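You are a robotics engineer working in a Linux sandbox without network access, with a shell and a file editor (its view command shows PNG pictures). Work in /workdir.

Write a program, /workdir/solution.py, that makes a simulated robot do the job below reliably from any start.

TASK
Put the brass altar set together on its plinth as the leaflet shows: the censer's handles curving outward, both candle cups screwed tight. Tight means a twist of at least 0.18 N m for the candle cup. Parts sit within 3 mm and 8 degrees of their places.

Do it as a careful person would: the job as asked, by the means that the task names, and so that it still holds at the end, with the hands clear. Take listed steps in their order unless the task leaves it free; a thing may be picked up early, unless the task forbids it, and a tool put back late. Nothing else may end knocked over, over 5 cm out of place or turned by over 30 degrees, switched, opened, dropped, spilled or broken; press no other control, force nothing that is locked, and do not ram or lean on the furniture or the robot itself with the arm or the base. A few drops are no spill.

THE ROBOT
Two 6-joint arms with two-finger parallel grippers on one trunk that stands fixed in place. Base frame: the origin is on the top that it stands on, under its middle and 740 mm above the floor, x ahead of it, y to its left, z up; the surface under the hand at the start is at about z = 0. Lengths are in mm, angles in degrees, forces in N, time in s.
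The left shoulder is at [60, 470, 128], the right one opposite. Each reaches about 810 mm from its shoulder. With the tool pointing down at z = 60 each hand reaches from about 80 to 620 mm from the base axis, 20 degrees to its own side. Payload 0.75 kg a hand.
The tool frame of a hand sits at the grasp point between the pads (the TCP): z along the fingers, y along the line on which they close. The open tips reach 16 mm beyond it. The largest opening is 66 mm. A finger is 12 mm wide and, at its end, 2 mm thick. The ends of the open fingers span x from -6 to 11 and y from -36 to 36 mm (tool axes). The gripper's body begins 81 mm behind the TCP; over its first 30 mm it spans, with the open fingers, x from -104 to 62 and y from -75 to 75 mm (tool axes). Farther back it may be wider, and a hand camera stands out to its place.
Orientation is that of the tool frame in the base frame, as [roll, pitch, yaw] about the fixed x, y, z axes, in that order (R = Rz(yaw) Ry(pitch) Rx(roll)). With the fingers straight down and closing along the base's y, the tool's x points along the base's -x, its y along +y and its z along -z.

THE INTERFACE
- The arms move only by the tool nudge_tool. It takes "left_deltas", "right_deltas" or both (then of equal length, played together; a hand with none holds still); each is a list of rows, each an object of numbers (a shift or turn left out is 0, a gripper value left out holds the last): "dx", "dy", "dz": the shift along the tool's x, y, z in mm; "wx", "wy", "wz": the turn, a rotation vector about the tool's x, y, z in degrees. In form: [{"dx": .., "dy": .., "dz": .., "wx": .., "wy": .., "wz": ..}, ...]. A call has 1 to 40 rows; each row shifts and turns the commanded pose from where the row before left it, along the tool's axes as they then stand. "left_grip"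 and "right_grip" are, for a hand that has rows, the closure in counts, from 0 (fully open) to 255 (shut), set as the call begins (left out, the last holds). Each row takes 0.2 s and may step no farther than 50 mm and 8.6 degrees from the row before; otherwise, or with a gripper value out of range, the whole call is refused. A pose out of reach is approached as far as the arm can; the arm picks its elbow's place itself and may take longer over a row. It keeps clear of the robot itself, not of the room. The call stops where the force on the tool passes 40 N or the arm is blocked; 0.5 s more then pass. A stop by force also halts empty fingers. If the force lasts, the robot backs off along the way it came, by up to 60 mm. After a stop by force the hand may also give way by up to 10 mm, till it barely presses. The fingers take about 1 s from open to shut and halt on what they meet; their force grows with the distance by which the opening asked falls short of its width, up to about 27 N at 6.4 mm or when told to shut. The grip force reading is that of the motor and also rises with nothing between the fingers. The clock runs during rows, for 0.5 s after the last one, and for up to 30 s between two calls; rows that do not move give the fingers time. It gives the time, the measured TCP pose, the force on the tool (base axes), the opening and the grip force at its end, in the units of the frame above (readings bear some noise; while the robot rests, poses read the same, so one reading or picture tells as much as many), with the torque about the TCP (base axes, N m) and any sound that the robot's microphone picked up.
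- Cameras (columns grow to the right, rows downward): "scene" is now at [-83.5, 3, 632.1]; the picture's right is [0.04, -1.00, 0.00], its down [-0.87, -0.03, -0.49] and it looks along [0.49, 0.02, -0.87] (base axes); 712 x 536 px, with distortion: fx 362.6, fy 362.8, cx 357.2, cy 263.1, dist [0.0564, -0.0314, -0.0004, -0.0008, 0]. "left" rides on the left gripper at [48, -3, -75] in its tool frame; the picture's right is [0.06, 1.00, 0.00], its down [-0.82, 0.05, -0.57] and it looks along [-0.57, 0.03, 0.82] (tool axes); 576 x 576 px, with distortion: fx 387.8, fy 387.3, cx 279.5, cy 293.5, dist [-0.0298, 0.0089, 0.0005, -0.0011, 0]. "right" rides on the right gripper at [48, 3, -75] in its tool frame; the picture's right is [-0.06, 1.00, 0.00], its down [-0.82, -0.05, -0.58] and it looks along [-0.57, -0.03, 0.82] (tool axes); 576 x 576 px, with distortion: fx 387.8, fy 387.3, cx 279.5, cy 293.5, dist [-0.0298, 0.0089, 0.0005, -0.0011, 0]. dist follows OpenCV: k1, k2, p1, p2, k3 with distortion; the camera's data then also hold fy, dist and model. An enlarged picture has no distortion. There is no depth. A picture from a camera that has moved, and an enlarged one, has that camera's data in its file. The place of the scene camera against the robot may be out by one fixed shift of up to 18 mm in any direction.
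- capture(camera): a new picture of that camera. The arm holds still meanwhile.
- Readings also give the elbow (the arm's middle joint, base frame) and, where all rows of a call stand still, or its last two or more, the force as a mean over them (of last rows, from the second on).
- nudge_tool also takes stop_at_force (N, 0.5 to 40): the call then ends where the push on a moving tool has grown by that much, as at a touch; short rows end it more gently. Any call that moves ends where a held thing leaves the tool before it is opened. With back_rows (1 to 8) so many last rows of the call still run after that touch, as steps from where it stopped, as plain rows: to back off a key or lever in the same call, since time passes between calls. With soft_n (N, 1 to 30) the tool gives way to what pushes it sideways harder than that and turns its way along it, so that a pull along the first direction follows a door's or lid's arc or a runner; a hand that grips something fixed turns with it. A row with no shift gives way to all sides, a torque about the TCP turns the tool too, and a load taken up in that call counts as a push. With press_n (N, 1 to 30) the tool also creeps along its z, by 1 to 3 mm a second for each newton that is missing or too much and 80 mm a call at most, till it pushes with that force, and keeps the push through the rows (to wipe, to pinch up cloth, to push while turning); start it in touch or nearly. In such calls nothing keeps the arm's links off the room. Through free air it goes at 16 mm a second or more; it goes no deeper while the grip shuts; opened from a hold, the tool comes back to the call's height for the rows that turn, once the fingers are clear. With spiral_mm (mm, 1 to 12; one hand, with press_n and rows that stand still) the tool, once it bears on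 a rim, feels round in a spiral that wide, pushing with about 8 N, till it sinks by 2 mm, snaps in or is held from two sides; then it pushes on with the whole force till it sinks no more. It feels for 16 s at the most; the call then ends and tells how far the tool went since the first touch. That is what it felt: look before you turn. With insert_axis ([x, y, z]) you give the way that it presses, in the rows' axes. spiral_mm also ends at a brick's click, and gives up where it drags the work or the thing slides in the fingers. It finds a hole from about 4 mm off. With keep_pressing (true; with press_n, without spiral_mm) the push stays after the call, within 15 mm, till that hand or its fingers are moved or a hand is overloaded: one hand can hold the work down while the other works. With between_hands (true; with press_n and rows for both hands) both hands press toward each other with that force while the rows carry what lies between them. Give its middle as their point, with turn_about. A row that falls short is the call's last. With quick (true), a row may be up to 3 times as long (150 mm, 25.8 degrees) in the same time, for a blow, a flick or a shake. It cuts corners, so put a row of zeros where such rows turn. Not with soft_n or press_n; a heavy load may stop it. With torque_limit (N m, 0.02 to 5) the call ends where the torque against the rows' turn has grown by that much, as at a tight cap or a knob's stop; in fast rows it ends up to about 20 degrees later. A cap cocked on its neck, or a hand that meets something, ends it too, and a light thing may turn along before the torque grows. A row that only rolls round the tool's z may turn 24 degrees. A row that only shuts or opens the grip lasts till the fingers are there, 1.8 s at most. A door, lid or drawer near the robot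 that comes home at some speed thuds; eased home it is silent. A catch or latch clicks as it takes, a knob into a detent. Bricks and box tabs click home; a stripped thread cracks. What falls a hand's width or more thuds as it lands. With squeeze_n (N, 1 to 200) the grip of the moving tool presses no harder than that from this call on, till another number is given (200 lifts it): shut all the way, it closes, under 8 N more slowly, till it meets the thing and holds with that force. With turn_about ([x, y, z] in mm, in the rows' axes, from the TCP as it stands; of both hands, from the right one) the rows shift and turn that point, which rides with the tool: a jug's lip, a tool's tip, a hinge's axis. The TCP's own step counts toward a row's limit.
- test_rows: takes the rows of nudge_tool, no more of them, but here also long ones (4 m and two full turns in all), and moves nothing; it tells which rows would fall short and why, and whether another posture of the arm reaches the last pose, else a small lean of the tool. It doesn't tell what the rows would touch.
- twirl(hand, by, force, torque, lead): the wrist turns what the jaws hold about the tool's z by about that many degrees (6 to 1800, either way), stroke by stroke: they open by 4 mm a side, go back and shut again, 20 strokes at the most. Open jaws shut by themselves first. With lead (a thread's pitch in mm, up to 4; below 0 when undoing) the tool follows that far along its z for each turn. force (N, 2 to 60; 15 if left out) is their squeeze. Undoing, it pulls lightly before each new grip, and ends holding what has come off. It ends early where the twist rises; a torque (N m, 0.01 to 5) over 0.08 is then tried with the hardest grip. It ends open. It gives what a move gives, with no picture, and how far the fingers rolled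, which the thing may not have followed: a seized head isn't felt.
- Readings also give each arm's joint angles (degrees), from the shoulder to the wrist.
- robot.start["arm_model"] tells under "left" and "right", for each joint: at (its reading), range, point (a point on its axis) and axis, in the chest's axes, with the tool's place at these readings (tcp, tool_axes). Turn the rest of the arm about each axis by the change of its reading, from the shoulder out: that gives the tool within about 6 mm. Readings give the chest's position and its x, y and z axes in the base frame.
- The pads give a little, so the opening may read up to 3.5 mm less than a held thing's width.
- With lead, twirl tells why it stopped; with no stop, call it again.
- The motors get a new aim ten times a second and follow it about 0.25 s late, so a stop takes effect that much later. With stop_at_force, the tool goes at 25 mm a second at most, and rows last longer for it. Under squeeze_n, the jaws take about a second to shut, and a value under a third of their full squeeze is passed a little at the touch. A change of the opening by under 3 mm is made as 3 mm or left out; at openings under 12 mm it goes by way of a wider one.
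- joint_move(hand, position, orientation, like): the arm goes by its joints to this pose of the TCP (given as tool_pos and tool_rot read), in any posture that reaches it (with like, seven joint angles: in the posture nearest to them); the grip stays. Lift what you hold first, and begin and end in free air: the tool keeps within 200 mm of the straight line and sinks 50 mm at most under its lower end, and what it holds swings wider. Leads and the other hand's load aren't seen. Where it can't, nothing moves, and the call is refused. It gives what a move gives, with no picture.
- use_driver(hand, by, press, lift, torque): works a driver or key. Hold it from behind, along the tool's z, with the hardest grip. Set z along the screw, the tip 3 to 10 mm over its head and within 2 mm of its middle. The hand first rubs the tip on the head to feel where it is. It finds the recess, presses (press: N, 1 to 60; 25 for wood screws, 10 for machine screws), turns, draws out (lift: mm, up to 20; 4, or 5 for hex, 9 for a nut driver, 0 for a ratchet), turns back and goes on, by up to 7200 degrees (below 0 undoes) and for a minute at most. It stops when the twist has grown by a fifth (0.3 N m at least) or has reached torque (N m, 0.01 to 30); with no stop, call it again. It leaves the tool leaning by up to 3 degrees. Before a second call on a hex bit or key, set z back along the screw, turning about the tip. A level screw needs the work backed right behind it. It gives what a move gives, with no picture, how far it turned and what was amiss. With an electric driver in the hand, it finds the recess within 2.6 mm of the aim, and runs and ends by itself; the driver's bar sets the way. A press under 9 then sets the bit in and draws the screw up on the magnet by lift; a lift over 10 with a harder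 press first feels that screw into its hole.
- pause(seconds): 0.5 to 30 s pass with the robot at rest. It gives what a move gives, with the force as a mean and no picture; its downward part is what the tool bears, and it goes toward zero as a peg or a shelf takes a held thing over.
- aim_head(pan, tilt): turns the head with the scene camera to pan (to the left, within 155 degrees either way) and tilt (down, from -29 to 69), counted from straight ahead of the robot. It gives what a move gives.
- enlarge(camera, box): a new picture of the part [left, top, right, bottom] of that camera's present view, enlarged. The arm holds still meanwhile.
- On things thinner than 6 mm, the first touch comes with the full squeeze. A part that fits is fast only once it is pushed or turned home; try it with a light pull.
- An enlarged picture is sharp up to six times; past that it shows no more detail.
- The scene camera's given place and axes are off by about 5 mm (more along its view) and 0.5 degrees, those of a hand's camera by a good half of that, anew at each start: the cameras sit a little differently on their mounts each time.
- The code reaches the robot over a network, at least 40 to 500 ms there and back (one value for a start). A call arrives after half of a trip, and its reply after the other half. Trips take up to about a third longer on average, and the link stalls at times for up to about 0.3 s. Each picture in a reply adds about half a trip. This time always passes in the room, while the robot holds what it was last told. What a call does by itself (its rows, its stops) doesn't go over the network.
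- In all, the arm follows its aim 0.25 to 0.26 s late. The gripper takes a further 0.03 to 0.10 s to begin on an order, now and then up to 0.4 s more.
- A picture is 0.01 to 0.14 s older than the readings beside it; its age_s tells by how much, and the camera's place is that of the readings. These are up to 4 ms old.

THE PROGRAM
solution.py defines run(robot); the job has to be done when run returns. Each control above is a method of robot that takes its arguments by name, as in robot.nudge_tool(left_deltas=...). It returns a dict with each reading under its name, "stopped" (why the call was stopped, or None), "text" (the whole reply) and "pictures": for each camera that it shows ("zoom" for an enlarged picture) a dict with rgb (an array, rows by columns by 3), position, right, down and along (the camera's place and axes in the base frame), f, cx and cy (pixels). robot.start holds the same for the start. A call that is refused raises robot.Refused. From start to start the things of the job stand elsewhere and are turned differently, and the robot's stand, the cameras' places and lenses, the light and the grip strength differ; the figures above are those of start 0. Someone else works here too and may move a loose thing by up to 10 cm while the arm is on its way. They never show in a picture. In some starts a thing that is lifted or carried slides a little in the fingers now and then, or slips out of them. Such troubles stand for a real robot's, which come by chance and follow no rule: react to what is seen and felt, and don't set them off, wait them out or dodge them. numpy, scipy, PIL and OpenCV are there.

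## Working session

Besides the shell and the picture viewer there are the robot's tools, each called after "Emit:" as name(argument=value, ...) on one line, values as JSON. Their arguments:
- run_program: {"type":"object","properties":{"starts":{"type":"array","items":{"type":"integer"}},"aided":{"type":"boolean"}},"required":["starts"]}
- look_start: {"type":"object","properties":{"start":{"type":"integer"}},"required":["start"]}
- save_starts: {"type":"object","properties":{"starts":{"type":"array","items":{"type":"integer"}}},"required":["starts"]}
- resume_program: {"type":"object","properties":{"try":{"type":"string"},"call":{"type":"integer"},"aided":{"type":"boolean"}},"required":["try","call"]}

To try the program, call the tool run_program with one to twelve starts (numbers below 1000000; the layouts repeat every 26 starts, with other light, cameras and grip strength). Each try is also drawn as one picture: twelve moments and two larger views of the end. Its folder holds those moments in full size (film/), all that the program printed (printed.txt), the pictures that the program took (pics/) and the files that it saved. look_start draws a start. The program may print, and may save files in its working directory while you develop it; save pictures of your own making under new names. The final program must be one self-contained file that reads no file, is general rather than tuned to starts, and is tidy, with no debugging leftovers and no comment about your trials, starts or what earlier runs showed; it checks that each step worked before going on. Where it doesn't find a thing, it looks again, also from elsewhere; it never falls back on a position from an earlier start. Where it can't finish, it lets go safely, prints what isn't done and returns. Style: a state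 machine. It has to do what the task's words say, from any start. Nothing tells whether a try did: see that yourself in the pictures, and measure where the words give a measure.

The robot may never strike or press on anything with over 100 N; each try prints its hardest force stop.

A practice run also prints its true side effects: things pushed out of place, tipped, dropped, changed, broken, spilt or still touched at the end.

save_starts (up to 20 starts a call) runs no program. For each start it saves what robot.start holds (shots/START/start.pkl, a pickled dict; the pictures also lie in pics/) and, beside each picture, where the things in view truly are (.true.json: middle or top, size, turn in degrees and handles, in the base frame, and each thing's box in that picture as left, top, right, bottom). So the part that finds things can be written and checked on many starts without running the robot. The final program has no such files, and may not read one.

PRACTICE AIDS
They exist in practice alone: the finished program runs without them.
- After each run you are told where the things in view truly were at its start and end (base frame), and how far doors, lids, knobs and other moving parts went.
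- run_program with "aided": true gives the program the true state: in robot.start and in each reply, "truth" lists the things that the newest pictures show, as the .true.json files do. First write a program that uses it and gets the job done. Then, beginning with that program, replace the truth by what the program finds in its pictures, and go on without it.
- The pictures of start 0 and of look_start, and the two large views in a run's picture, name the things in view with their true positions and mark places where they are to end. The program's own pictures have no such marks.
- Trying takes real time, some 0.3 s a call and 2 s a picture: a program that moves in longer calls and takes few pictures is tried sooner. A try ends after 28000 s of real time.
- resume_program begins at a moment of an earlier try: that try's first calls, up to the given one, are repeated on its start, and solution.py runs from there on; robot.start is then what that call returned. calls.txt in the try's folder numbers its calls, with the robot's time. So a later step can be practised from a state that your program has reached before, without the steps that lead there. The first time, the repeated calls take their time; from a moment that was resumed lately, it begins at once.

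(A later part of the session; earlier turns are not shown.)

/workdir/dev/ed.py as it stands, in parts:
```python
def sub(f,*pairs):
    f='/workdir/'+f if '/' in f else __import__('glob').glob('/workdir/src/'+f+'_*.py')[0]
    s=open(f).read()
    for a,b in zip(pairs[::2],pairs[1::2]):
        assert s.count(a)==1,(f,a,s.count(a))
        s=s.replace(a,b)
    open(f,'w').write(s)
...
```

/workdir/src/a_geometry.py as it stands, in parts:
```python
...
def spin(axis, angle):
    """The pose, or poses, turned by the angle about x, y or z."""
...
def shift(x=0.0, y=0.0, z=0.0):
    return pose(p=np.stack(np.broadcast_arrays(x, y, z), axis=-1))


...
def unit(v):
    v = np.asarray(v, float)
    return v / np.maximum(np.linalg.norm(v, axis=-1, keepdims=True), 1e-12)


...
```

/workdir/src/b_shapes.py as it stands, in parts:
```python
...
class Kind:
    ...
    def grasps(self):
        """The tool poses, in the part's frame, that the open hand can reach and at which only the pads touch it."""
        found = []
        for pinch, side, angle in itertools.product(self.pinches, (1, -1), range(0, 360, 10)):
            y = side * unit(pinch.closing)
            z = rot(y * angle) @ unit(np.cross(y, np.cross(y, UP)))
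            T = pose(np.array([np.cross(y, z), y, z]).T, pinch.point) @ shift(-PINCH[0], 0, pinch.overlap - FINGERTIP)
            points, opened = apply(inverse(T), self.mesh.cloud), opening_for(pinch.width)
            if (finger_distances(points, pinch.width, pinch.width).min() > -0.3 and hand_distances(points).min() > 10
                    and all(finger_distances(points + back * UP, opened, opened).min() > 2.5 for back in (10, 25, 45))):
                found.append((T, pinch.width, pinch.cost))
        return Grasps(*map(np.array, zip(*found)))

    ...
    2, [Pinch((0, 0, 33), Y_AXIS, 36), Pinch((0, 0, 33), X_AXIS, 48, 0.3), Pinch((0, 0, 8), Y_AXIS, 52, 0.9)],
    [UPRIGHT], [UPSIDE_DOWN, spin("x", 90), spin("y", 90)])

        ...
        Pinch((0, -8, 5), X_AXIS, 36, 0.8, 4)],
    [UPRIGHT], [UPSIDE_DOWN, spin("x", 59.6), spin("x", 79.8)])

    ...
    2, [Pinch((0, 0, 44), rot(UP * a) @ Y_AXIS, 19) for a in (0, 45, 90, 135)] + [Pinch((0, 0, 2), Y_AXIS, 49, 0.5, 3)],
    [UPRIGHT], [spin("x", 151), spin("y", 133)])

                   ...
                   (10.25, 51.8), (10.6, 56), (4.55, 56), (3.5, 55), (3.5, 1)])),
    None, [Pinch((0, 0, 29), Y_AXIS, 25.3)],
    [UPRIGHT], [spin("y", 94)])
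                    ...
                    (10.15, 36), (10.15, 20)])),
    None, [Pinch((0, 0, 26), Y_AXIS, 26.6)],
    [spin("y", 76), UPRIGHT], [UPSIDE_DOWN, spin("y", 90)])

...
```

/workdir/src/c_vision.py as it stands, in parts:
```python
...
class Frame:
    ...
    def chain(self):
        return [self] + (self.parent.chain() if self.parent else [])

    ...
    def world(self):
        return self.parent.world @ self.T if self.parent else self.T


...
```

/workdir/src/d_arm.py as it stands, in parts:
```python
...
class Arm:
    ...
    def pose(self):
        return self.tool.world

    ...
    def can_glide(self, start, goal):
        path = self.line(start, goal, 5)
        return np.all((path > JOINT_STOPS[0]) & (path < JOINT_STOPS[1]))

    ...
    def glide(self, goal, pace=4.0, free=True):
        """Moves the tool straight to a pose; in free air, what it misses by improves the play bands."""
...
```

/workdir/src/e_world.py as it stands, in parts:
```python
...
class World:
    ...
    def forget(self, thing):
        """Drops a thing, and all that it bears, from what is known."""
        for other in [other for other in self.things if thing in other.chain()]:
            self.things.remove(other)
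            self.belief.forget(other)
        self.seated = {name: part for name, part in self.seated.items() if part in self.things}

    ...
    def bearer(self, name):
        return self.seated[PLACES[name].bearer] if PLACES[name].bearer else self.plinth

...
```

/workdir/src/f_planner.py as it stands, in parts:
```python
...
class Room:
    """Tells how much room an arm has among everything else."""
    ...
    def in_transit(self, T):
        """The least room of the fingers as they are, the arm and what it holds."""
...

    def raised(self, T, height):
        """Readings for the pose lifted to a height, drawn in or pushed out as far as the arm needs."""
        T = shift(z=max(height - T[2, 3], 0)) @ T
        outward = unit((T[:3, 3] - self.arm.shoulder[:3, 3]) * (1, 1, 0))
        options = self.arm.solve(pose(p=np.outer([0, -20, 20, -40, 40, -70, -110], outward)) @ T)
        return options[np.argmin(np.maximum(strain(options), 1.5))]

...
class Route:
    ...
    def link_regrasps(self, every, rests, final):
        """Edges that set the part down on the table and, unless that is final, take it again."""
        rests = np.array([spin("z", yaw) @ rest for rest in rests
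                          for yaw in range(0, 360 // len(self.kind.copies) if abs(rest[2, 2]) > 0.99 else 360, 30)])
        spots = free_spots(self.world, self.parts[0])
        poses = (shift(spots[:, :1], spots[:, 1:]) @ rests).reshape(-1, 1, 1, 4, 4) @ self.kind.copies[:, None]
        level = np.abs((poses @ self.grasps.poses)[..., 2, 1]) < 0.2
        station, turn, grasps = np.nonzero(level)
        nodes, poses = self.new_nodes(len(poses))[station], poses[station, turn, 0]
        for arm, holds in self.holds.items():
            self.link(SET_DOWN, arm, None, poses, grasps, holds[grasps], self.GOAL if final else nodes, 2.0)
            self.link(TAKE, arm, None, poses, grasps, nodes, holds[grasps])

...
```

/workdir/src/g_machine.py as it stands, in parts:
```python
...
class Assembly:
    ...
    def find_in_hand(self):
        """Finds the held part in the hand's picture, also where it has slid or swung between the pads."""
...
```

```bash
cd /workdir; cat src/g_machine.py | head -260
```

```text
from f_planner import *


# ---------------------------------------------------------------- the job

# The pads square a part up, but it can slide and swing between them.
HELD_SIGMA = np.array([2.5, 0.3, 2.5, 0.4, 4.0, 1.0])
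SLIDES = np.array([1, 0, 1, 0, 1, 0])
# The twist, in N m, by which a tight cup resists more than one that still runs on its thread.
TIGHT = 0.185
PATIENCE = 30
HEAD_AHEAD = (8, 58)
HEAD_TURNS = [(45, 58), (-40, 58), (0, 69), (0, 42)]
TABLE_PATCHES = [(430, 200), (430, -120), (200, 180), (200, -150), (520, 20), (380, 430), (380, -400)]


class Assembly:
    """The state machine: each state is a method that returns the next one."""

    def __init__(self, robot):
        self.robot, self.world = robot, World(robot)
        self.arm = self.part = self.place = self.stroke = None
        self.moves, self.shunned, self.twists, self.tight = [], [], [], set()
        self.stops = [(arm, *stop) for arm in self.world.arms for stop in ((430, 5, 0), (370, 10, 50), (330, 0, -50))]
        self.progress = self.tries = self.searches = self.attempts = self.hard_strokes = 0
        self.just_surveyed = False

    def run(self):
        state = self.begin
        while state:
            state = self.step(state)

    def step(self, state):
        """Runs a state; whatever goes wrong in it leads to recovery, while patience lasts."""
        try:
            return state()
        except Exception as trouble:
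            print(f"Trouble in '{state.__name__}': {trouble}")
            self.tries += 1
            return self.recover if self.tries < PATIENCE + 12 else self.report

    # ------------------------------------------------------------ moving

    def other(self, arm):
        return self.world.arms[arm is self.world.arms[0]]

    def travel(self, arm, goal):
        """Takes the hand to a pose, straight or by way of its home, with a wide berth if there is one."""
        room = Room(self.world, arm)
        for margin, stops in itertools.product((22, 7), ([arm.pose, goal], [arm.pose, home_of(arm), goal])):
            ways = [room.way(start, end, margin) for start, end in zip(stops, stops[1:])]
            if None not in ways:
                pace = 30 if self.tries < 5 else 15
                legs = [arm.sweep(leg, pace) for corners in ways for leg in zip(corners, corners[1:])]
                arm.follow(np.vstack(legs), still=2)
                return arm.anchor()
        raise Trouble(f"no clear way for the {arm.side} arm")

    def park(self, *arms):
        for arm in sorted(arms, key=lambda arm: arm.load is not None):
            if gap(arm.pose, home_of(arm))[0] > 60:
                self.travel(arm, home_of(arm))

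    def point_camera(self, arm, target, distance, lean=0, roll=0):
        """Takes the hand to where its camera sees a point a little above the fingers."""
        goals = []
        for more in (0, 10, 20, 35):
            T = spin("z", heading(target - arm.shoulder[:3, 3])) @ spin("y", 180 - lean - more) @ spin("z", roll)
            goals.append(pose(p=target - apply(T @ arm.camera.T, distance * unit((0, -0.15, 1)))) @ T)
        self.park(self.other(arm))
        self.travel(arm, min(goals, key=lambda T: strain(arm.solve(T))))

    def survey_by_hand(self, target, distance):
        arm = self.world.arms[int(target[1] < 0)]
        self.point_camera(arm, target, distance, roll=(0, 50, -50)[self.tries % 3])
        self.world.survey(arm.camera.view())

    def lower(self, tool_at, depth):
        """Lowers the held part until it sticks or is pushed aside; tool_at gives the tool's pose for its height."""
        arm, stalls = self.arm, 0
        height = (arm.pose - tool_at(0))[2, 3]
        while stalls < 2 and height > 0.8:
            step = 10 if 12 < height < depth - 8 and not stalls else 4
            arm.glide(tool_at(max(height - step, -0.5 - stalls)), 2.5, free=False)
            last, height = height, (arm.pose - tool_at(0))[2, 3]
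            aside = np.hypot(*((arm.pose - tool_at(height)) @ arm.load.T)[:2, 3])
            stalls = stalls + 1 if last - height < 0.5 or aside > 2.2 else 0

    # ------------------------------------------------------------ holding

    def shut_on(self, arm, width):
        arm.grip(0)
        if not (arm.pinching and -4.5 < arm.opening - width < 2):
            raise Trouble(f"the fingers have not closed on the {self.part.kind.name}")

    def hold(self, arm, part_pose, tool_pose):
        """From now on the part moves with the hand, which was to take it at the given tool pose."""
        self.arm, arm.load = arm, self.part
        pinch, planned = arm.pose @ pose(p=PINCH), tool_pose @ pose(p=PINCH)
        miss = from_twist(to_twist(inverse(pinch) @ planned) * SLIDES)
        self.world.attach(self.part, arm.tool, pinch @ miss @ inverse(planned) @ part_pose, HELD_SIGMA, pinch)

    def allow_slide(self, scale):
        self.world.belief.loosen(self.part, HELD_SIGMA * np.maximum(SLIDES, 0.5) * scale, self.arm.pose @ pose(p=PINCH))

    def find_in_hand(self):
        """Finds the held part in the hand's picture, also where it has slid or swung between the pads."""
        part, held, view = self.part, self.part.T, self.arm.camera.view()
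        for scale, angle in [(1, 0)] + [(2.5, angle) for angle in (0, 20, -20, 45, -45, 70, -70)] * self.arm.pinching:
            part.T = pose(p=PINCH) @ spin("y", angle) @ pose(p=-PINCH) @ held
            self.world.belief.reset(part, HELD_SIGMA * scale, self.arm.pose @ pose(p=PINCH))
            if part in self.world.look([view], [part]):
                return
        part.T = held
        raise Trouble(f"the {part.kind.name} is not seen in the hand")

    def tool_for(self, wanted):
        """The tool pose that gives the held part a pose."""
        return nearest_copy(self.part.kind, wanted, self.part.world) @ inverse(self.part.T)

    def tool_over(self, height):
        """The tool pose that holds the part at a height over its seat, a little aside if the middle keeps failing."""
        aside = 0.55 * np.sqrt(max(self.attempts - 1, 0)) * np.exp(2.4j * self.attempts)
        return self.tool_for(self.world.seat(self.place) @ shift(aside.real, aside.imag, height))

    def tool_on_cup(self, turn, press=0.0):
        return pose(p=apply(self.part.world, CUP.pinches[0].point) - UP * press) @ spin("z", turn) @ self.stroke.grasp

    def swing_round(self, start, end):
        """Turns the open hand about the cup."""
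        turns = np.linspace(start, end, 2 + int(abs(end - start) / 7))
        self.arm.follow(self.arm.solve(np.array([self.tool_on_cup(turn) for turn in turns])))

    def turn_cup(self):
        """Turns the gripped cup step by step while feeling the twist: how far it got, and whether the cup resisted.

        The hand leans lightly on the cup, which keeps the foot in its frame. The stroke also ends where the twist
        is very high or has been high for long, before the pads can slide off."""
        arm, stroke = self.arm, self.stroke
        turn, gripped, felt = stroke.first, arm.opening, []
        press = (self.tool_on_cup(turn) - arm.pose)[2, 3] + 2
        while turn > stroke.last and arm.opening > gripped - 1:
            turn -= 3 if len(felt) < 3 or np.mean(felt[-3:]) > TIGHT / 4 else 9
            arm.follow(arm.solve(self.tool_on_cup(turn, press)[None]))
            self.twists.append(arm.twist)
            felt.append(arm.twist - np.clip(np.median(self.twists), 0.03, 0.09))
            means = np.convolve([0, 0] + felt, np.ones(3) / 3)[2:-2]
            if felt[-1] > 1.4 * TIGHT or means[-1] >= TIGHT or len(felt) > 8 and means[-8:].min() > 0.6 * TIGHT:
                return turn, True
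        return turn, False

    def look_at_seat(self, with_bearer=False):
        """Looks from three sides at the part near its place, and tells how far it is from its seat."""
        world, part = self.world, self.part
        point = part.world[:3, 3] + UP * min(part.mesh.middle[2], 20) / 2
        radius = max(part.mesh.radius + 15, 60)
        cameras = (world.eye, self.other(self.arm).camera)
        seen = world.look_at_set([self.arm.camera.view()] + [camera.closeup(point, radius) for camera in cameras], [part])
        if part not in seen:
            raise Trouble(f"the {part.kind.name} is not where it should be")
        if with_bearer and not any(world.bearer(self.place) in thing.chain() for thing in seen):
            raise Trouble(f"the seat of the {self.place} is not where it should be")
        return world.offset(self.place, part)

    def undone(self):
        """The places that are empty, and those whose cups are not tight."""
        seated = self.world.seated
        return [name for name, place in PLACES.items()
                if name not in seated or place.kind is CUP and seated[name] not in self.tight]

    # ------------------------------------------------------------ states: getting to know the table

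    def begin(self):
        for arm in self.world.arms:
            arm.follow(arm.sweep([arm.joints, *arm.line(arm.pose, home_of(arm), 100)], 30), still=2)
            self.world.locate_camera(arm)
        return self.survey

    def survey(self):
        """Brings what is known of the table up to date, with both arms out of the way."""
        world = self.world
        self.park(*world.arms)
        self.robot.aim_head(pan=HEAD_AHEAD[0], tilt=HEAD_AHEAD[1])
        view = world.overview()
        if world.plinth:
            world.follow_plinth(view)
        world.drop_vanished(view)
        world.survey(view)
        self.just_surveyed = True
        return self.calibrate if self.stops and world.plinth else self.choose

    def calibrate(self):
        """Looks at the table from several postures, which shows the errors of the arms and the cameras."""
        world = self.world
        arm, *stop = self.stops.pop(0)
        self.point_camera(arm, world.plinth.middle + (0, np.sign(arm.shoulder[1, 3]) * 60, 0), *stop)
        world.look([arm.camera.view()], [world.plinth] + world.all_of(BLOCK) + world.loose())
        if self.stops:
            return self.calibrate
        for leaflet in world.all_of(LEAFLET):
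            world.forget(leaflet)
        return self.survey

    def search(self):
        """Looks for what is missing from one more place: first with the head, then with the hands."""
        world = self.world
        for part in [part for part in world.loose() if part.quality < 0.8 and not self.searches]:
            world.forget(part)
        turn = self.searches % (len(HEAD_TURNS) + len(TABLE_PATCHES))
        self.searches += 1
        if turn < len(HEAD_TURNS):
            self.park(*world.arms)
            self.robot.aim_head(pan=HEAD_TURNS[turn][0], tilt=HEAD_TURNS[turn][1])
        else:
            self.survey_by_hand(np.r_[TABLE_PATCHES[turn - len(HEAD_TURNS)], 0], 400)
        world.survey(world.overview())
        return self.survey

    def examine(self):
        """Takes a fresh look, from near by, at a part for which there seems to be no way."""
        parts = self.world.loose(PLACES[self.undone()[0]].kind)
        part = parts[self.tries // 2 % len(parts)]
        self.world.forget(part)
        self.survey_by_hand(part.middle, 260)
        return self.survey

    def choose(self):
        """Plans the next step of the leaflet."""
        world, undone = self.world, self.undone()
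        if len(PLACES) - len(undone) > self.progress:
            self.progress, self.tries, self.searches, self.shunned = len(PLACES) - len(undone), 0, 0, []
        self.tries += 1
        if any(arm.load for arm in world.arms):
            return self.decide
        if not undone:
            return self.inspect
        if self.tries > PATIENCE:
            return self.finish
        kind = PLACES[undone[0]].kind
        self.place = next((name for name in undone if name in world.seated), None)
        if self.place and kind is CUP:
            return self.reach_for_cup
        if not world.plinth or not world.loose(kind):
            return self.search
        self.moves = rescue(world) if not self.progress and self.tries < PATIENCE / 2 else []
        if self.moves:
            return self.reach
        in_the_way = [part for part in world.loose(kind) if overlap(part, world.plinth)]
        for parts in filter(None, (in_the_way, world.loose(kind))):
            self.moves = Route(world, parts, world.open_places(kind), self.shunned).moves
            if self.moves:
                return self.reach
        return self.search if self.tries % 2 and len(world.all_of(kind)) < kind.count else self.examine

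    # ------------------------------------------------------------ states: taking a part

    def reach(self):
        """Brings the open hand before the part, and makes sure that all is still as planned."""
        world, move = self.world, self.moves[0]
        self.arm, self.part = arm, part = move.arm, move.subject
```

```bash
cd /workdir; cat src/g_machine.py | tail -n +261; cat dev/t76.py; cat dev/t37.py
```

```text
        to_part, doubt = inverse(part.world), world.belief.doubt(part, arm.camera)
        self.park(self.other(arm))
        self.travel(arm, arm.backed(move.tool_pose, standoff(part.mesh, to_part @ move.tool_pose) + 40 * (doubt > 4)))
        arm.grip(opening_for(move.width))
        just_surveyed, self.just_surveyed = self.just_surveyed, False
        if not just_surveyed and world.drop_vanished(world.overview()):
            return self.survey
        views = [arm.camera.view(), world.eye.closeup(part.middle, part.mesh.radius + 30)]
        fussy = self.tries < PATIENCE / 2
        if world.look_closely(views, part) < (0.35 if fussy else 0.05):
            world.forget(part)
            world.survey(arm.camera.view())
            return self.survey
        correction = part.world @ to_part
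        self.moves[0] = move._replace(part_pose=correction @ move.part_pose, tool_pose=correction @ move.tool_pose)
        distance, angle = gap(self.moves[0].tool_pose, move.tool_pose)
        as_planned = distance < 4 and angle < 6 and doubt <= 4 if fussy else angle < 20
        return self.grasp if as_planned else self.choose

    def grasp(self):
        arm, part, move = self.arm, self.part, self.moves[0]
        arm.glide(arm.backed(move.tool_pose, standoff(part.mesh, inverse(part.world) @ move.tool_pose) - FINGERTIP), 6)
        if arm.creep(move.tool_pose):
            arm.settle(move.tool_pose, tolerance=0.8, tries=3)
        if gap(arm.pose, move.tool_pose)[0] > 8:
            raise Trouble(f"the hand does not get to the {part.kind.name}")
        self.shut_on(arm, move.width)
        self.hold(arm, move.part_pose, move.tool_pose)
        arm.glide(shift(z=max(25, self.world.engaged(part) + 8)) @ arm.pose, 6)
        self.find_in_hand()
        return self.decide

    def decide(self):
        """Plans on from the way in which the part is really held."""
        world, part = self.world, self.part
        due = self.tries < PATIENCE and part.kind is PLACES[self.undone()[0]].kind
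        places = world.open_places(part.kind) if due else []
        self.moves = Route(world, [part], places, self.shunned).moves or [way_to_let_go(world, self.arm)]
        if self.moves[0] is None:
            self.moves = []
            raise Trouble(f"there is no way to go on with the {part.kind.name}")
        return {SEAT: self.carry, SET_DOWN: self.set_down, OFFER: self.hand_over}[self.moves[0].action]

    def set_down(self):
        world, arm, part, move = self.world, self.arm, self.part, self.moves[0]
        self.park(self.other(arm))
        self.travel(arm, shift(z=25) @ move.tool_pose)
        with suppress(Trouble):
            self.find_in_hand()
        rest = nearest_copy(part.kind, move.part_pose, part.world)
        goal = self.tool_for(rest)
        fingers, hand = height_of_hand(goal, opening_for(move.width))
        self.lower(lambda height: shift(z=height + max(0, 1 - fingers, 6 - hand)) @ goal, 8)
        arm.grip(opening_for(move.width))
        arm.load = None
        world.attach(part, None, rest, np.add(ON_THE_TABLE, UNWATCHED_SIGMA), pose(p=part.middle))
        arm.glide(arm.backed(arm.pose, standoff(part.mesh, inverse(rest) @ arm.pose)), 6)
        if part in world.look([arm.camera.view()], [part]):
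            return self.choose
        world.forget(part)
        return self.survey

    def hand_over(self):
        world, part, (offer, receive) = self.world, self.part, self.moves[:2]
        giver, taker = offer.arm, receive.arm
        grasp = inverse(offer.tool_pose @ part.T) @ receive.tool_pose
        self.park(taker)
        self.travel(giver, offer.tool_pose)
        self.find_in_hand()
        taker.grip(opening_for(receive.width))
        self.travel(taker, taker.backed(part.world @ grasp, 50))
        self.allow_slide(0.2)
        if part not in world.look([taker.camera.view(), giver.camera.view()], [part]):
            raise Trouble(f"the {part.kind.name} is not where it is offered")
        taker.glide(part.world @ grasp, 5)
        taker.settle(part.world @ grasp, tolerance=0.7, tries=4)
        self.shut_on(taker, receive.width)
        giver.load = None
        self.hold(taker, part.world, part.world @ grasp)
        giver.grip(opening_for(offer.width))
        giver.glide(giver.backed(giver.pose, 50), 6)
        self.park(giver)
        self.find_in_hand()
        return self.decide

    # ------------------------------------------------------------ states: seating a part

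    def carry(self):
        move = self.moves[0]
        self.place, self.attempts = move.subject, 0
        self.park(self.other(self.arm))
        self.travel(self.arm, shift(z=PLACES[self.place].depth + HOVER) @ move.tool_pose)
        self.allow_slide(1)
        return self.align

    def align(self):
        """Brings the part just over its seat, until one more look no longer changes what is known."""
        depth = PLACES[self.place].depth
        for _ in range(5):
            self.allow_slide(0.2)
            before = self.world.offset(self.place, self.part)
            after = self.look_at_seat(with_bearer=True)
            distance, angle = gap(self.tool_over(0), self.moves[0].tool_pose)
            if distance > 12 or angle > 12:
                return self.choose
            near = after[2] < depth + 9 and np.abs(after - before).max() < 1.5
            self.arm.settle(self.tool_over(depth + (3.5 if near else 6)), self.part.T[:3, 3], 0.4 if near else 1.0)
            if near:
                return self.insert
        raise Trouble(f"the {self.part.kind.name} does not keep still")

    def insert(self):
        depth = PLACES[self.place].depth
        self.lower(self.tool_over, depth)
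        self.allow_slide(0.4)
        height = self.look_at_seat()[2]
        self.attempts += 1
        if height < min(depth - 3.5, 2.5) or height < depth - 4 and self.attempts > 2:
            return self.release
        if self.attempts > 12:
            raise Trouble(f"the {self.part.kind.name} does not go in")
        if height < depth - 4:
            self.arm.glide(self.tool_over(height + 1.5), free=False)
            return self.insert
        self.arm.glide(shift(z=max(depth + 5 - height, 3)) @ self.arm.pose, free=False)
        return self.align

    def release(self):
        """Lets go, draws back and checks that the part has stayed in its seat."""
        world, arm, part, name = self.world, self.arm, self.part, self.place
        arm.grip(opening_for(self.moves[0].width))
        arm.load, self.moves = None, []
        world.take_in(name, part)
        arm.glide(arm.backed(arm.pose, standoff(part.mesh, inverse(part.world) @ arm.pose)), 6)
        with suppress(Trouble):
            self.look_at_seat()
            if world.sits(name, part):
                return self.choose
        world.forget(part)
        return self.survey

    # ------------------------------------------------------------ states: screwing a cup tight

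    def reach_for_cup(self):
        self.part, self.moves, self.twists = self.world.seated[self.place], [], []
        self.attempts = self.hard_strokes = 0
        self.stroke = best_stroke(self.world, self.part)
        if self.stroke is None:
            raise Trouble("neither hand can turn the cup")
        self.arm = arm = self.stroke.arm
        self.park(self.other(arm))
        self.travel(arm, arm.backed(self.tool_on_cup(self.stroke.middle), 45))
        arm.grip(opening_for(CUP.pinches[0].width))
        self.look_at_seat()
        arm.glide(self.tool_on_cup(self.stroke.middle), 5)
        self.swing_round(self.stroke.middle, self.stroke.first)
        return self.screw

    def screw(self):
        """One stroke. The cup has to resist twice running, each time in a fresh grip."""
        arm, stroke, width = self.arm, self.stroke, CUP.pinches[0].width
        arm.anchor()
        self.world.belief.loosen(self.part, RELEASED_SIGMA * 0.3)
        self.look_at_seat()
        arm.settle(self.tool_on_cup(stroke.first), tolerance=0.7, tries=3)
        self.shut_on(arm, width)
        turn, resisted = self.turn_cup()
        arm.grip(opening_for(width))
        self.hard_strokes = self.hard_strokes + 1 if resisted else self.hard_strokes * (stroke.first - turn < 25)
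        self.attempts += 1
        done = self.hard_strokes == 2
        self.swing_round(turn, stroke.middle if done else stroke.first)
        if not done and (len(self.twists) > 600 or self.attempts > 70):
            raise Trouble("the cup does not get tight")
        return self.leave_cup if done else self.screw

    def leave_cup(self):
        """A cup that resists and has sunk by the length of its thread is tight."""
        self.arm.glide(self.arm.backed(self.arm.pose, 45), 6)
        self.world.belief.loosen(self.part, RELEASED_SIGMA * 0.5)
        if self.look_at_seat()[2] > -THREAD * 0.65:
            raise Trouble("the cup resists before it is down")
        self.tight.add(self.part)
        return self.choose

    # ------------------------------------------------------------ states: trouble and the end

    def recover(self):
        """Frees the hands from whatever they were at, and finds out what they still hold."""
        world = self.world
        self.shunned += self.moves[:1]
        self.moves = []
        for arm in world.arms:
            if arm.load and not arm.pinching:
                world.forget(arm.load)
                arm.load = None
            if arm.pinching and not arm.load:
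                arm.grip(opening_for(arm.opening))
            if not arm.load and Room(world, arm).in_transit(arm.pose) < 15:
                with suppress(Trouble):
                    arm.glide(arm.backed(arm.pose, 50), 6)
        if self.arm and self.arm.load:
            with suppress(Trouble):
                self.arm.glide(shift(z=world.engaged(self.part) + 12) @ self.arm.pose, free=False)
                self.find_in_hand()
        elif self.part in world.loose():
            world.forget(self.part)
        return self.survey

    def inspect(self):
        """Checks the whole set once more with the hands clear of it; what has left its seat is done again."""
        world = self.world
        self.park(*world.arms)
        cameras = (world.eye, *(arm.camera for arm in world.arms))
        views = [camera.closeup(world.plinth.middle + UP * 70, 200) for camera in cameras]
        topmost = {name: part for name, part in world.seated.items() if part.kind in (LID, HANDLE, CUP)}
        seen = world.look_at_set(views, topmost.values())
        for part in [part for name, part in topmost.items() if part in seen and not world.sits(name, part)]:
            world.forget(part)
        world.drop_vanished(views[0])
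        return self.survey if self.undone() and self.tries < PATIENCE else self.report

    def finish(self):
        self.park(*self.world.arms)
        return self.report

    def report(self):
        print("Not done: " + ", ".join(self.undone()) if self.undone() else "The altar set is together.")
        return None


def run(robot):
    Assembly(robot).run()
from dbg import *
from scipy.spatial import ConvexHull
for k in PARTS:
    V=k.mesh.vertices; a,b,c=V[k.mesh.faces.T]; vol=np.einsum('ij,ij->i',a,np.cross(b,c))/6; com=((a+b+c)/4*vol[:,None]).sum(0)/vol.sum()
    H=ConvexHull(V); rng=np.random.default_rng(0); D=unit(rng.normal(size=(400,3))); res={}
    for d in D:   # descend the height of the centre of mass over the sphere of 'down' directions
        step=4.
        h=lambda d:((V-com)@d.T).max(0)
        while step>.02:
            C=unit(d+np.radians(step)*unit(rng.normal(size=(60,3)))); v=h(C)
            if v.min()<h(d[None])[0]-1e-9: d=C[v.argmin()]
            else: step/=2
        tilt=round(float(angle_between(-d,UP))); hd=0 if k.round or tilt in(0,180) else round(heading(d)%(360/len(k.copies))/5)*5%(360//len(k.copies))
        res.setdefault((tilt,hd),0); res[tilt,hd]+=1
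    mine=[(round(float(angle_between(T[2,:3],UP))),round(heading(-T[2,:3])%(360/len(k.copies)))) for T in k.steady+k.fallen]
    print(k.name,'com',f1(com),sorted([(t,h,n//4) for (t,h),n in res.items() if n>2],key=lambda x:-x[2]),'mine',mine)
"""Offline: routes for parts that have fallen."""
from t22 import *
rng=np.random.default_rng(0)
for kind in [k for k in PARTS if not sys.argv[1:] or k.name.split()[-1] in sys.argv[1:]]:
  for i,rest in enumerate(kind.fallen):
    out=[]
    for n in (0,7,9,13):
        w=true_world(n)
        for name,p in PLACES.items():
            if PARTS.index(p.kind)<PARTS.index(kind):
                part=w.loose(p.kind)[0]; w.attach(part,w.bearer(name),w.seat(name),[.3]*6); w.seated[name]=part
        part=w.loose(kind)[0]
        for _ in range(200):
            part.T=shift(rng.uniform(150,450),rng.uniform(-330,380))@spin('z',rng.uniform(0,360))@rest
            if not any(overlap(part,o) for o in w.things if o is not part): break
        t=time.time(); R=Route(w,[part],w.open_places(kind)); out.append(f"{R.cost:.0f} {time.time()-t:.0f}s "+' '.join(m.action[0]+show(m)[5:] for m in R.moves))
    print(kind.name,i,'tilt %.0f'%angle_between(rest[:3,2],UP),' | '.join(out),flush=True)
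```

```bash
cd /workdir/dev; cat ed.py | head -30; python t76.py 2>&1 | cut -c1-260
```

```text
def sub(f,*pairs):
    f='/workdir/'+f if '/' in f else __import__('glob').glob('/workdir/src/'+f+'_*.py')[0]
    s=open(f).read()
    for a,b in zip(pairs[::2],pairs[1::2]):
        assert s.count(a)==1,(f,a,s.count(a))
        s=s.replace(a,b)
    open(f,'w').write(s)
def between(f,a,b,new):
    f='/workdir/'+f if '/' in f else __import__('glob').glob('/workdir/src/'+f+'_*.py')[0]
    s=open(f).read(); assert s.count(a)==1,(a,s.count(a)); i=s.index(a); j=s.index(b,i) if b else len(s)
    open(f,'w').write(s[:i]+new+s[j:])
candlestick foot com [-0.0 0.0 13.4] [(104, 0, 48), (0, 0, 28), (90, 0, 23)] mine [(0, 0), (90, 0), (105, 0)]
censer stand com [-0.0 -0.0 13.8] [(0, 0, 30), (109, 90, 23), (118, 0, 17), (180, 0, 14), (90, 90, 9), (90, 0, 3)] mine [(0, 0), (180, 0), (90, 90), (90, 0)]
censer bowl com [-0.0 0.0 30.1] [(60, 90, 39), (80, 90, 23), (180, 0, 17), (35, 0, 9), (0, 0, 7), (79, 90, 1), (78, 90, 0)] mine [(0, 0), (180, 0), (60, 90), (80, 90)]
censer lid com [-0.0 -0.0 13.0] [(116, 90, 40), (0, 0, 40), (132, 0, 19)] mine [(0, 0), (151, 90), (133, 0)]
censer handle com [4.2 0.0 38.8] [(90, 270, 34), (90, 90, 31), (90, 180, 24), (70, 0, 9)] mine [(90, 270), (90, 90), (90, 180), (70, 0)]
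candlestick stem com [0.0 -0.0 28.0] [(94, 0, 48), (86, 0, 44), (0, 0, 4), (180, 0, 2)] mine [(0, 0), (94, 0)]
drip dish com [0.0 0.0 6.1] [(0, 0, 65), (180, 0, 35)] mine [(0, 0), (180, 0)]
candle cup com [-0.0 0.0 18.1] [(77, 0, 84), (180, 0, 9), (0, 0, 6)] mine [(76, 0), (0, 0), (180, 0), (90, 0)]
```

```bash
cd /workdir/dev; python - <<'E'
from ed import *
sub('b',
 '[UPRIGHT], [UPSIDE_DOWN, spin("x", 90), spin("y", 90)])',
 '[UPRIGHT], [UPSIDE_DOWN, spin("x", 90), spin("x", 109), spin("y", 90), spin("y", 118)])',
 '[UPRIGHT], [UPSIDE_DOWN, spin("x", 59.6), spin("x", 79.8)])',
 '[UPRIGHT], [UPSIDE_DOWN, spin("x", 59.6), spin("x", 79.8), spin("y", 35)])',
 '[spin("x", 151), spin("y", 133)])','[spin("x", 116), spin("y", 132)])',
 '[spin("y", 76), UPRIGHT], [UPSIDE_DOWN, spin("y", 90)])','[spin("y", 76), UPRIGHT], [UPSIDE_DOWN])',
 'None, [Pinch((0, 0, 29), Y_AXIS, 25.3)],','None, [Pinch((0, 0, 29), Y_AXIS, 25.3), Pinch((0, 0, 28), UP, 56, 1.5)],',
 'None, [Pinch((0, 0, 26), Y_AXIS, 26.6)],','None, [Pinch((0, 0, 26), Y_AXIS, 26.6), Pinch((0, 0, 18), UP, 36, 1.5)],',
 '''            z = rot(y * angle) @ unit(np.cross(y, np.cross(y, UP)))
''','''            z = rot(y * angle) @ unit(np.cross(y, np.cross(y, UP if abs(y[2]) < 0.9 else X_AXIS)))
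''')
sub('f','level = np.abs((poses @ self.grasps.poses)[..., 2, 1]) < 0.2','level = np.abs((poses @ self.grasps.poses)[..., 2, 1]) < 0.26')
E
cat > t77.py <<'E'
from dbg import *
for k in (STEM,CUP,LID):
    G=k.grasps
    print(k.name,len(G.poses),[(w,int((G.widths==w).sum())) for w in np.unique(G.widths)])
E
python t77.py; grep -n "CUP.grasps\|CUP.pinches\|pinches\[" ../src/*.py | cut -c1-170
```

```text
candlestick stem 144 [(np.float64(25.3), 72), (np.float64(56.0), 72)]
candle cup 144 [(np.float64(26.6), 72), (np.float64(36.0), 72)]
censer lid 186 [(np.int64(19), 164), (np.int64(49), 22)]
../src/f_planner.py:136:    point, width = CUP.pinches[0].point, CUP.pinches[0].width
../src/f_planner.py:137:    grasps = [pose(p=np.negative(point)) @ T for T in CUP.grasps.poses if T[2, 2] < -0.6 and T[1, 1] > 0]
../src/g_machine.py:127:        return pose(p=apply(self.part.world, CUP.pinches[0].point) - UP * press) @ spin("z", turn) @ self.stroke.grasp
../src/g_machine.py:413:        arm.grip(opening_for(CUP.pinches[0].width))
../src/g_machine.py:421:        arm, stroke, width = self.arm, self.stroke, CUP.pinches[0].width
```

```bash
cd /workdir/dev; python - <<'E'
from ed import *
sub('b','''        for pinch, side, angle in itertools.product(self.pinches, (1, -1), range(0, 360, 10)):
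            y = side * unit(pinch.closing)
            z = rot(y * angle) @ unit(np.cross(y, np.cross(y, UP if abs(y[2]) < 0.9 else X_AXIS)))
''','''        for pinch, side, angle in itertools.product(self.pinches, (1, -1), range(0, 360, 10)):
            y = side * unit(pinch.closing)
            end_to_end = abs(y[2]) > 0.9
            if end_to_end and angle:
                continue
            z = rot(y * angle) @ unit(np.cross(y, np.cross(y, X_AXIS if end_to_end else UP)))
''')
E
python t77.py; time python t37.py lid stand bowl stem cup 2>&1 | cut -c1-330
```

```text
candlestick stem 74 [(np.float64(25.3), 72), (np.float64(56.0), 2)]
candle cup 74 [(np.float64(26.6), 72), (np.float64(36.0), 2)]
censer lid 186 [(np.int64(19), 164), (np.int64(49), 22)]
censer stand 0 tilt 180 6 1s tr10 or107 rl60 sl10 | 6 1s tr10 or107 rl60 sl10 | 9 1s tl10 ol107 rr42 sr30 tl0 sl0 | 6 1s tr10 or107 rl60 sl10
censer stand 1 tilt 90 6 1s tl50 sl40 tl0 sl0 | 7 1s tl10 sl10 tl40 sl50 | 3 0s tl30 sl60 | 3 0s tl40 sl50
censer stand 2 tilt 109 9 2s tl29 sl10 tl60 sl30 | 7 1s tl29 sl10 tl40 sl50 | 7 2s tl29 sl10 tl40 sl50 | inf 1s 
censer stand 3 tilt 90 6 1s tl50 sl40 tl0 sl0 | 6 1s tl30 sl60 tl0 sl0 | 5 1s tl40 sl50 tl0 sl0 | 9 1s tl0 ol45 rr46 sr10 tl20 sl20
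censer stand 4 tilt 118 6 1s tr8 or65 rl46 sl10 | 8 1s tl2 ol77 rr42 sr20 tl0 sl0 | 6 1s tr8 or65 rl46 sl10 | 6 1s tr8 or65 rl46 sl10
censer bowl 0 tilt 180 5 2s tr20 or92 rl66 sl10 | 5 1s tr10 or101 rl69 sl0 | 5 1s tr20 or92 rl66 sl10 | 6 1s tr30 or83 rl69 sl0
censer bowl 1 tilt 60 10 2s tl50 ol50 rr60 sr0 tl10 sl10 | inf 2s  | 3 0s tl60 sl10 | 6 1s tr60 sr10 tl0 sl0
censer bowl 2 tilt 80 5 1s tr20 or40 rl61 sl10 | 7 2s tl20 ol38 rr61 sr30 | 5 2s tr20 or40 rl61 sl10 | 5 2s tr30 or50 rl60 sl0
censer bowl 3 tilt 35 1 0s tl15 sl20 | 1 0s tl15 sl20 | 4 1s tr15 sr20 tl10 sl10 | 1 0s tl15 sl20
censer lid 0 tilt 116 9 1s tr6 sr6 tl46 sl70 | 9 1s tr6 sr6 tl46 sl70 | 9 1s tl16 sl16 tl46 sl70 | 5 0s tl46 sl70
censer lid 1 tilt 132 5 0s tr2 or85 rl46 sl10 | 5 0s tr2 or85 rl45 sl0 | 8 1s tl2 ol85 rr45 sr0 tl10 sl10 | 5 0s tr2 or85 rl45 sl0
candlestick stem 0 tilt 94 3 0s tl44 sl50 | 5 1s tr6 or55 rl45 sl0 | 3 0s tl24 sl70 | 6 1s tr26 or75 rl45 sl0
candle cup 0 tilt 180 6 3s tl10 ol107 rr42 sr30 | 6 3s tl10 ol107 rr60 sr10 | 6 2s tr10 or107 rl60 sl10 | 7 4s tl30 ol97 rr42 sr30
real	0m57.009s
user	1m20.060s
sys	0m1.598s
```

```bash
cd /workdir/dev; python - <<'E'
from ed import *
sub('f','''    def raised(self, T, height):
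''','''    def way_out(self, T):
        """Where the hand is to lift what it has taken: straight up, unless that is tight and a slant leaves more room."""
        def spare(direction):
            return min(self.in_transit(pose(p=direction * far) @ T) - far / 6 for far in range(12, 61, 12))

        if spare(UP) > 0:
            return shift(z=25) @ T
        slants = [(spin("z", yaw) @ spin("y", lean))[:3, 2] for lean in (25, 50, 72) for yaw in range(0, 360, 45)]
        slants = [direction for direction in slants if self.arm.can_glide(T, pose(p=direction * 45) @ T)]
        return pose(p=max([UP] + slants, key=lambda direction: spare(direction) + 3 * direction[2]) * 45) @ T

    def raised(self, T, height):
''')
sub('g','''    def allow_slide(self, scale):
''','''    def lift(self):
        """Frees the held part from the seat that it is in, or from whatever it lies among."""
        arm, engaged = self.arm, self.world.engaged(self.part)
        goal = shift(z=max(25, engaged + 10)) @ arm.pose if engaged else Room(self.world, arm).way_out(arm.pose)
        arm.glide(goal, 6, free=not engaged)

    def allow_slide(self, scale):
''','''        arm.glide(shift(z=max(25, self.world.engaged(part) + 8)) @ arm.pose, 6)
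        self.find_in_hand()
''','''        self.lift()
        self.find_in_hand()
''','''            with suppress(Trouble):
                self.arm.glide(shift(z=world.engaged(self.part) + 12) @ self.arm.pose, free=False)
                self.find_in_hand()
''','''            for action in (self.lift, self.find_in_hand):
                with suppress(Trouble):
                    action()
''','''        if with_bearer and not any(world.bearer(self.place) in thing.chain() for thing in seen):
            raise Trouble''','''        bearer = world.bearer(self.place)
        if with_bearer and not any(bearer in thing.chain() for thing in seen):
            if bearer.parent and self.tries > 6:
                world.forget(bearer)
            raise Trouble''')
E
python lint.py x; cat rp.py | head -40; ls ../runs/025_start21/snap | head -80 | tr '\n' ' '
```

```text
undefined set()
no attr set()
unused [] []
long []
"""Replays one state of a run offline from its snapshot, with the recorded replies: rp.py RUN snapname"""
from dbg import *
class Replay:
    Refused=KeyboardInterrupt
    def __init__(s,run,n):
        s.log=pickle.load(open(run+'/log.pkl','rb')); base=int(sorted(os.listdir(run+'/snap'))[0][:4]); s.i=n-base
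        fs=sorted(glob.glob(run+'/pics/*.png'),key=lambda f:int(os.path.basename(f).split('_')[0])); idx=[i for i,e in enumerate(s.log) if e[0] in('capture','enlarge')]
        s.files=dict(zip(idx,fs[-len(idx):]))
    def __getattr__(s,name):
        def g(**k):
            while s.log[s.i][0]!=name:
                if name not in('enlarge',) and s.log[s.i][0]=='enlarge': s.i+=1
                elif name=='enlarge': s.i-=1; print('  (no such enlargement)')
                else: raise SystemExit(f'{name} vs {s.log[s.i][0]}')
            r=dict(s.log[s.i][2])
            if s.i in s.files:
                f=s.files[s.i]; p=json.load(open(f[:-3]+'json')); p['rgb']=cv2.imread(f)[...,::-1]; r['pictures']={f.split('_')[-1][:-4]:p}
            s.i+=1; return r
        return g
def replay(run,snap):
    run=sorted(glob.glob('/workdir/runs/'+run+'*'))[0]; f=sorted(glob.glob(run+'/snap/'+snap+'*'))[0]
    return load(f,Replay(run,int(os.path.basename(f)[:4])))
if __name__=='__main__':
    ims=[]; _r=World.rate; _a=World.add_fitted; last=[]
    def add_fitted(s,view,g):
        t,f=_a(s,view,g); last[:]=[f1(t.middle),'tilt %.0f'%angle_between(t.world[:3,2],UP),draw(view,s.bodies,[t])]; return t,f
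    def rate(s,view,g):
        o=_r(s,view,g); print('      guess',short(g.kind),'%.2f -> %.2f'%(g.score,o),*last[:2]); ims.append(last[2]); return o
    World.rate=rate; World.add_fitted=add_fitted
    for snap in sys.argv[2:]:
        A,state=replay(sys.argv[1],snap); print(snap,state); print(getattr(A,state)())
    if ims: sheet(ims[:12],'/tmp/x.png',4,400,.8)
0000_begin.pkl 0012_survey.pkl 0029_calibrate.pkl 0032_calibrate.pkl 0035_calibrate.pkl 0038_calibrate.pkl 0043_calibrate.pkl 0046_calibrate.pkl 0049_survey.pkl 0053_choose.pkl 0053_reach.pkl 0058_grasp.pkl 0067_carry.pkl 0067_decide.pkl 0069_align.pkl 0081_insert.pkl 0089_release.pkl 0094_choose.pkl 0094_reach.pkl 0102_grasp.pkl 0111_carry.pkl 0111_decide.pkl 0113_align.pkl 0127_insert.pkl 0135_release.pkl 0140_choose.pkl 0140_reach.pkl 0149_grasp.pkl 0159_carry.pkl 0159_decide.pkl 0162_align.pkl 0177_insert.pkl 0184_release.pkl 0189_choose.pkl 0189_reach.pkl 0195_grasp.pkl 0206_carry.pkl 0206_decide.pkl 0211_recover.pkl 0211_survey.pkl 0216_choose.pkl 0216_reach.pkl 0225_grasp.pkl 0235_carry.pkl 0235_decide.pkl 0238_align.pkl 0247_insert.pkl 0253_release.pkl 0258_choose.pkl 0258_reach.pkl 0265_grasp.pkl 0274_carry.pkl 0274_decide.pkl 0277_align.pkl 0289_insert.pkl 0295_release.pkl 0300_choose.pkl 0300_reach.pkl 0308_grasp.pkl 0318_decide.pkl 0318_hand_over.pkl 0338_carry.pkl 0338_decide.pkl 0343_recover.pkl 0343_survey.pkl 0348_choose.pkl 0348_reach.pkl 0354_grasp.pkl 0364_carry.pkl 0364_decide.pkl 0364_recover.pkl 0366_recover.pkl 0366_survey.pkl 0368_recover.pkl 0368_survey.pkl 0370_recover.pkl 0370_survey.pkl 0372_recover.pkl 0372_survey.pkl 0374_recover.pkl 
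```

```bash
cd /workdir/dev; cat dbg.py; cat t73.py; python t73.py 025_start25:275 2>&1 | tail -20 | cut -c1-250
```

```text
"""Runs the machine with a record of each look (overlay pictures in dbg/), snapshots and resumption."""
from u import *
import os,traceback,glob
import g_machine as G
from g_machine import *
from log import Recorder
def short(k): return k.name.split()[-1]
KINDS=PARTS+[PLINTH,BLOCK,LEAFLET]
SHARED={**{'k'+k.name:k for k in KINDS},**{'m'+k.name:k.mesh for k in KINDS},'hand':HAND,'base':ARM_BASE,'up':UPPER_LINK,'fore':FORE_LINK,'pole':CAMERA_POLE,'polem':CAMERA_POLE.mesh,
  **{'f%d'%i:m for i,m in enumerate(FINGER_ENDS+FINGER_ROOTS)}}
IDS={id(v):k for k,v in SHARED.items()}
class P(pickle.Pickler):
    def persistent_id(s,o):
        if isinstance(o,Recorder): return 'robot'
        if isinstance(o,(Fit,View)) or type(o).__name__ in('function','method'): return 'none'
        if isinstance(o,np.ndarray) and o.ndim==3 and o.shape[0]>400 and o.dtype==np.uint8: return 'img%d,%d'%o.shape[:2]
        return IDS.get(id(o))
class U(pickle.Unpickler):
    robot=None
    def persistent_load(s,k):
        if k.startswith('img'): return np.zeros(tuple(map(int,k[3:].split(',')))+(3,),np.uint8)
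        return s.robot if k=='robot' else None if k=='none' else SHARED[k]
def load(path,robot=None):
    u=U(open(path,'rb')); u.robot=robot; A,state=u.load()
    for o,k in((A,'step'),(A,'carry'),(A,'hand_over'),(A.world,'look')): vars(o).pop(k,None)
    return A,state
def name(b): return short(b.kind) if hasattr(b,'kind') else 'finger'
def mkview(frame,png,focal,centre):
    v=View.__new__(View); v.rgb=cv2.imdecode(np.frombuffer(png,np.uint8),1).astype(np.float32); v.focal,v.centre,v.frame,v.camera=focal,centre,frame,frame; v.size=np.array(v.rgb.shape[1::-1]); return v
def prior(run,n=None):
    f=run if n is None else sorted(glob.glob(f'/workdir/runs/{run}*'))[0]+'/see/%03d.prior'%n
    w,views,watched,a=U(open(f,'rb')).load(); vars(w).pop('look',None)
    return w,[mkview(*v) for v in views],watched,a
def f1(v): return '['+' '.join('%.1f'%x for x in np.ravel(v))+']'
FIT=[None]; _fit=Fit.__init__
def fit_logged(s,*a,**k): FIT[0]=s; _fit(s,*a,**k)
Fit.__init__=fit_logged
_ident=World.identify
def ident_logged(s,view,blob,kinds):
    t=_ident(s,view,blob,kinds)
    print('   found',f"{short(t.kind)} q{t.quality:.2f} {f1(t.middle)} tilt {angle_between(t.world[:3,2],UP):.0f}" if t else f'nothing at {f1(view.on_level(blob.mean(0),20))} n{len(blob)}'); return t
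World.identify=ident_logged
_forget=World.forget
def forget_logged(s,t): print('   forget',short(t.kind),f1(t.middle)); _forget(s,t)
World.forget=forget_logged
_shut=Assembly.shut_on
def shut_logged(s,arm,width):
    try: _shut(s,arm,width)
    finally: print('      shut',arm.opening,'of',width,'force',arm.reply[arm.side+'_grasp_force'])
Assembly.shut_on=shut_logged
_seat=Assembly.look_at_seat
def seat_logged(s,*a,**k):
    o=_seat(s,*a,**k); print('      offset',f1(o)); return o
Assembly.look_at_seat=seat_logged
_glide=Arm.glide
def glide_logged(s,goal,pace=4.,free=True,**k):
    a=s.pose; _glide(s,goal,pace,free,**k); p=s.load.T[:3,3] if s.load else PINCH
    if not free: print('      push',f1(apply(goal,p)-apply(a,p)),'miss',f1(apply(s.pose,p)-apply(goal,p)),'F',f1(s.reply[s.side+'_force']))
Arm.glide=glide_logged
def instrument(robot,limit=None,snap=None):
    for d in('dbg','snap','see'): os.makedirs(d,exist_ok=True)
    robot=Recorder(robot); base=0; state=None
    if snap:
        A,state=load(snap,robot); base=int(os.path.basename(snap)[:4])
    else: A=Assembly(robot)
    w=A.world; count=[0]; t0=time.time(); look=w.look
    def logged(views,watched,*a,**k):
        watched=list(watched); count[0]+=1
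        P(open(f'see/{count[0]:03d}.prior','wb')).dump((w,[(v.frame,cv2.imencode('.png',v.rgb.clip(0,255).round().astype(np.uint8))[1].tobytes(),v.focal,v.centre) for v in views],watched,a))
        t=time.time(); ok=look(views,watched,*a,**k); f=FIT[0]
        txt=' '.join(f"{name(b)}:"+'/'.join('%d'%(100*f.agreement(b,v)[0]) if f.agreement(b,v)[1] else '-' for v in views) for b in ok)
        bad=[name(b) for b in watched if b not in ok and any(v.shows(b) for v in views)]
        print(f"   look {count[0]} s{f.surprise if f else 0:.1f} {txt}",('NOT '+' '.join(bad)) if bad else '')
        for i,v in enumerate(views):
            cv2.imwrite(f'dbg/{count[0]:03d}_{i}.jpg',draw(v,w.bodies,[b for b in watched if v.shows(b)])[...,::-1],[1,93])
        pickle.dump([[(IDS[id(b.mesh)],inverse(v.frame.world)@b.world,b in ok) for b in w.bodies] for v in views],open(f'see/{count[0]:03d}.post','wb'))
        return ok
    w.look=logged
    seq=A.seq=[]
    def step(fn):
        t=fn.__name__; extra=''
        if t in('reach','carry','set_down','hand_over') and A.moves:
            extra=' '.join(f"{m.action[:4]}:{m.arm.side[0]}{angle_between(m.tool_pose[:3,2],-UP):.0f}" for m in A.moves)+' '+str(A.moves[-1].subject)
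        n=base+len(robot.log)
        print(f"[{n} {robot.clock:.0f}s {time.time()-t0:.0f}r] {t} {extra}",flush=True)
        P(open(f'snap/{n:04d}_{t}.pkl','wb')).dump((A,t))
        for e in robot.log[:-3]: e[2].pop('pictures',None)
        if limit and t=='choose' and len(w.seated)>=limit: raise SystemExit
        k=len(A.twists)
        def guarded():
            try: return fn()
            except Trouble as e: seq.append(f'{n}:{e}' if 'DROP' in str(e) else f'!{n}:{t}:{str(e)[:70]}'); raise
            except Exception as e: traceback.print_exc(file=sys.stdout,limit=-4); seq.append(f'!!{n}:{t}:{e!r}'[:100]); raise
        guarded.__name__=t
        nxt=Assembly.step(A,guarded)
        if t=='screw': print('      twist',' '.join('%d'%round(100*x) for x in A.twists[k:]))
        if t=='reach_for_cup' and A.stroke: print('      stroke',A.stroke.arm.side,'lean %.0f'%angle_between(A.stroke.grasp[:3,2],-UP),A.stroke.first,A.stroke.last)
        if t in('search','set_down') or t=='reach' and nxt==A.survey or t=='insert' and A.attempts in(3,6,9): seq.append(f'{n}:{t}')
        if t=='screw' and A.hard_strokes: seq.append('tw'+'/'.join('%d'%round(100*x) for x in A.twists[max(k,len(A.twists)-4):]))
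        return nxt
    A.step=step
    return A,robot,state
def run(robot,limit=None,snap=None,hook=None,quiet=1):
    out=sys.stdout; sys.stdout=open('trace.txt','w')
    A,robot,state=instrument(robot,limit,glob.glob('/workdir/runs/'+snap)[0] if snap else None)
    try:
        if hook: state=hook(A) or state
        state=getattr(A,state or 'begin')
        while state: state=A.step(state)
    except SystemExit: pass
    except Exception: traceback.print_exc(file=sys.stdout,limit=-4)
    pickle.dump([(n,k,{x:y for x,y in r.items() if x!='pictures'}) for n,k,r in robot.log],open('log.pkl','wb'))
    sys.stdout.close(); sys.stdout=out
    print('; '.join(A.seq)[:1100])
    for l in open('trace.txt').readlines()[-quiet:]: print(l.rstrip()[:160])
def dropper(seed,share=1.0,kinds=None,most=70):
    """Practice only: lets parts fall on their way, tilted at random, once each."""
    rng=np.random.default_rng(seed); left={short(k):k.count for k in PARTS if not kinds or short(k) in kinds}
    def hook(A):
        for st in('carry','hand_over'):
            def state(orig=getattr(A,st)):
                arm,k=A.arm,short(A.part.kind)
                if left.get(k,0)>0:
                    left[k]-=1
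                    if rng.random()<share:
                        A.park(A.other(arm)); room=Room(A.world,arm)
                        for _ in range(60):
                            T=blend(arm.pose,A.moves[0].tool_pose,rng.uniform(0,.7)); T[2,3]=rng.uniform(90,170)
                            a=rng.uniform(0,6.3); T[:3,:3]=rot(np.array([np.cos(a),np.sin(a),0])*rng.uniform(0,most))@T[:3,:3]
                            if strain(arm.solve(T))<3 and room.in_transit(T)>22: break
                        else: return orig()
                        A.travel(arm,T); arm.grip(66); arm.follow([arm.joints]*3); arm.grip(0); raise Trouble('DROP '+k)
                return orig()
            state.__name__=st; setattr(A,st,state)
    return hook
"""Replays recorded surveys with the present code; lists what is found."""
from rp import *
import io,contextlib
def go(run,snap):
    A,state=replay(run,snap); buf=io.StringIO(); t=time.time()
    with contextlib.redirect_stdout(buf):
        try: getattr(A,state)()
        except SystemExit as e: print('EXIT',e)
    return A,buf.getvalue(),time.time()-t
if __name__=='__main__':
  if sys.argv[1]=='first':
    for run in sorted(glob.glob('/workdir/runs/'+sys.argv[2]+'*')):
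        r=os.path.basename(run); snap=[s for s in sorted(os.listdir(run+'/snap')) if 'survey' in s][0]
        A,txt,t=go(r,snap); w=A.world
        odd=[f'{short(p.kind)}{f1(p.middle)}t{angle_between(p.world[:3,2],UP):.0f}' for p in w.loose() if all(angle_between(p.world[2,:3],x[2,:3])>5 for x in p.kind.steady)]
        print(r,'%.0fs'%t,len(w.loose()),' '.join('%s%d'%(short(p.kind)[:2],100*p.quality) for p in w.things[1:]),'ODD' if odd else '',*odd,'EXIT' if 'EXIT' in txt or 'no such' in txt else '',flush=True)
  else:
    for a in sys.argv[1:]:
        r,n=a.split(':'); run=sorted(glob.glob('/workdir/runs/'+r+'*'))[0]
        snap=[s for s in sorted(os.listdir(run+'/snap')) if ('survey' in s or 'search' in s) and int(s[:4])>=int(n)][0]
        A,txt,t=go(r,snap); print(a,snap,'%.0fs'%t,' | '.join(l.strip() for l in txt.splitlines() if 'found' in l or 'EXIT' in l))
025_start25:275 0275_survey.pkl 1s found lid q0.80 [454.3 307.5 18.6] tilt 114
```

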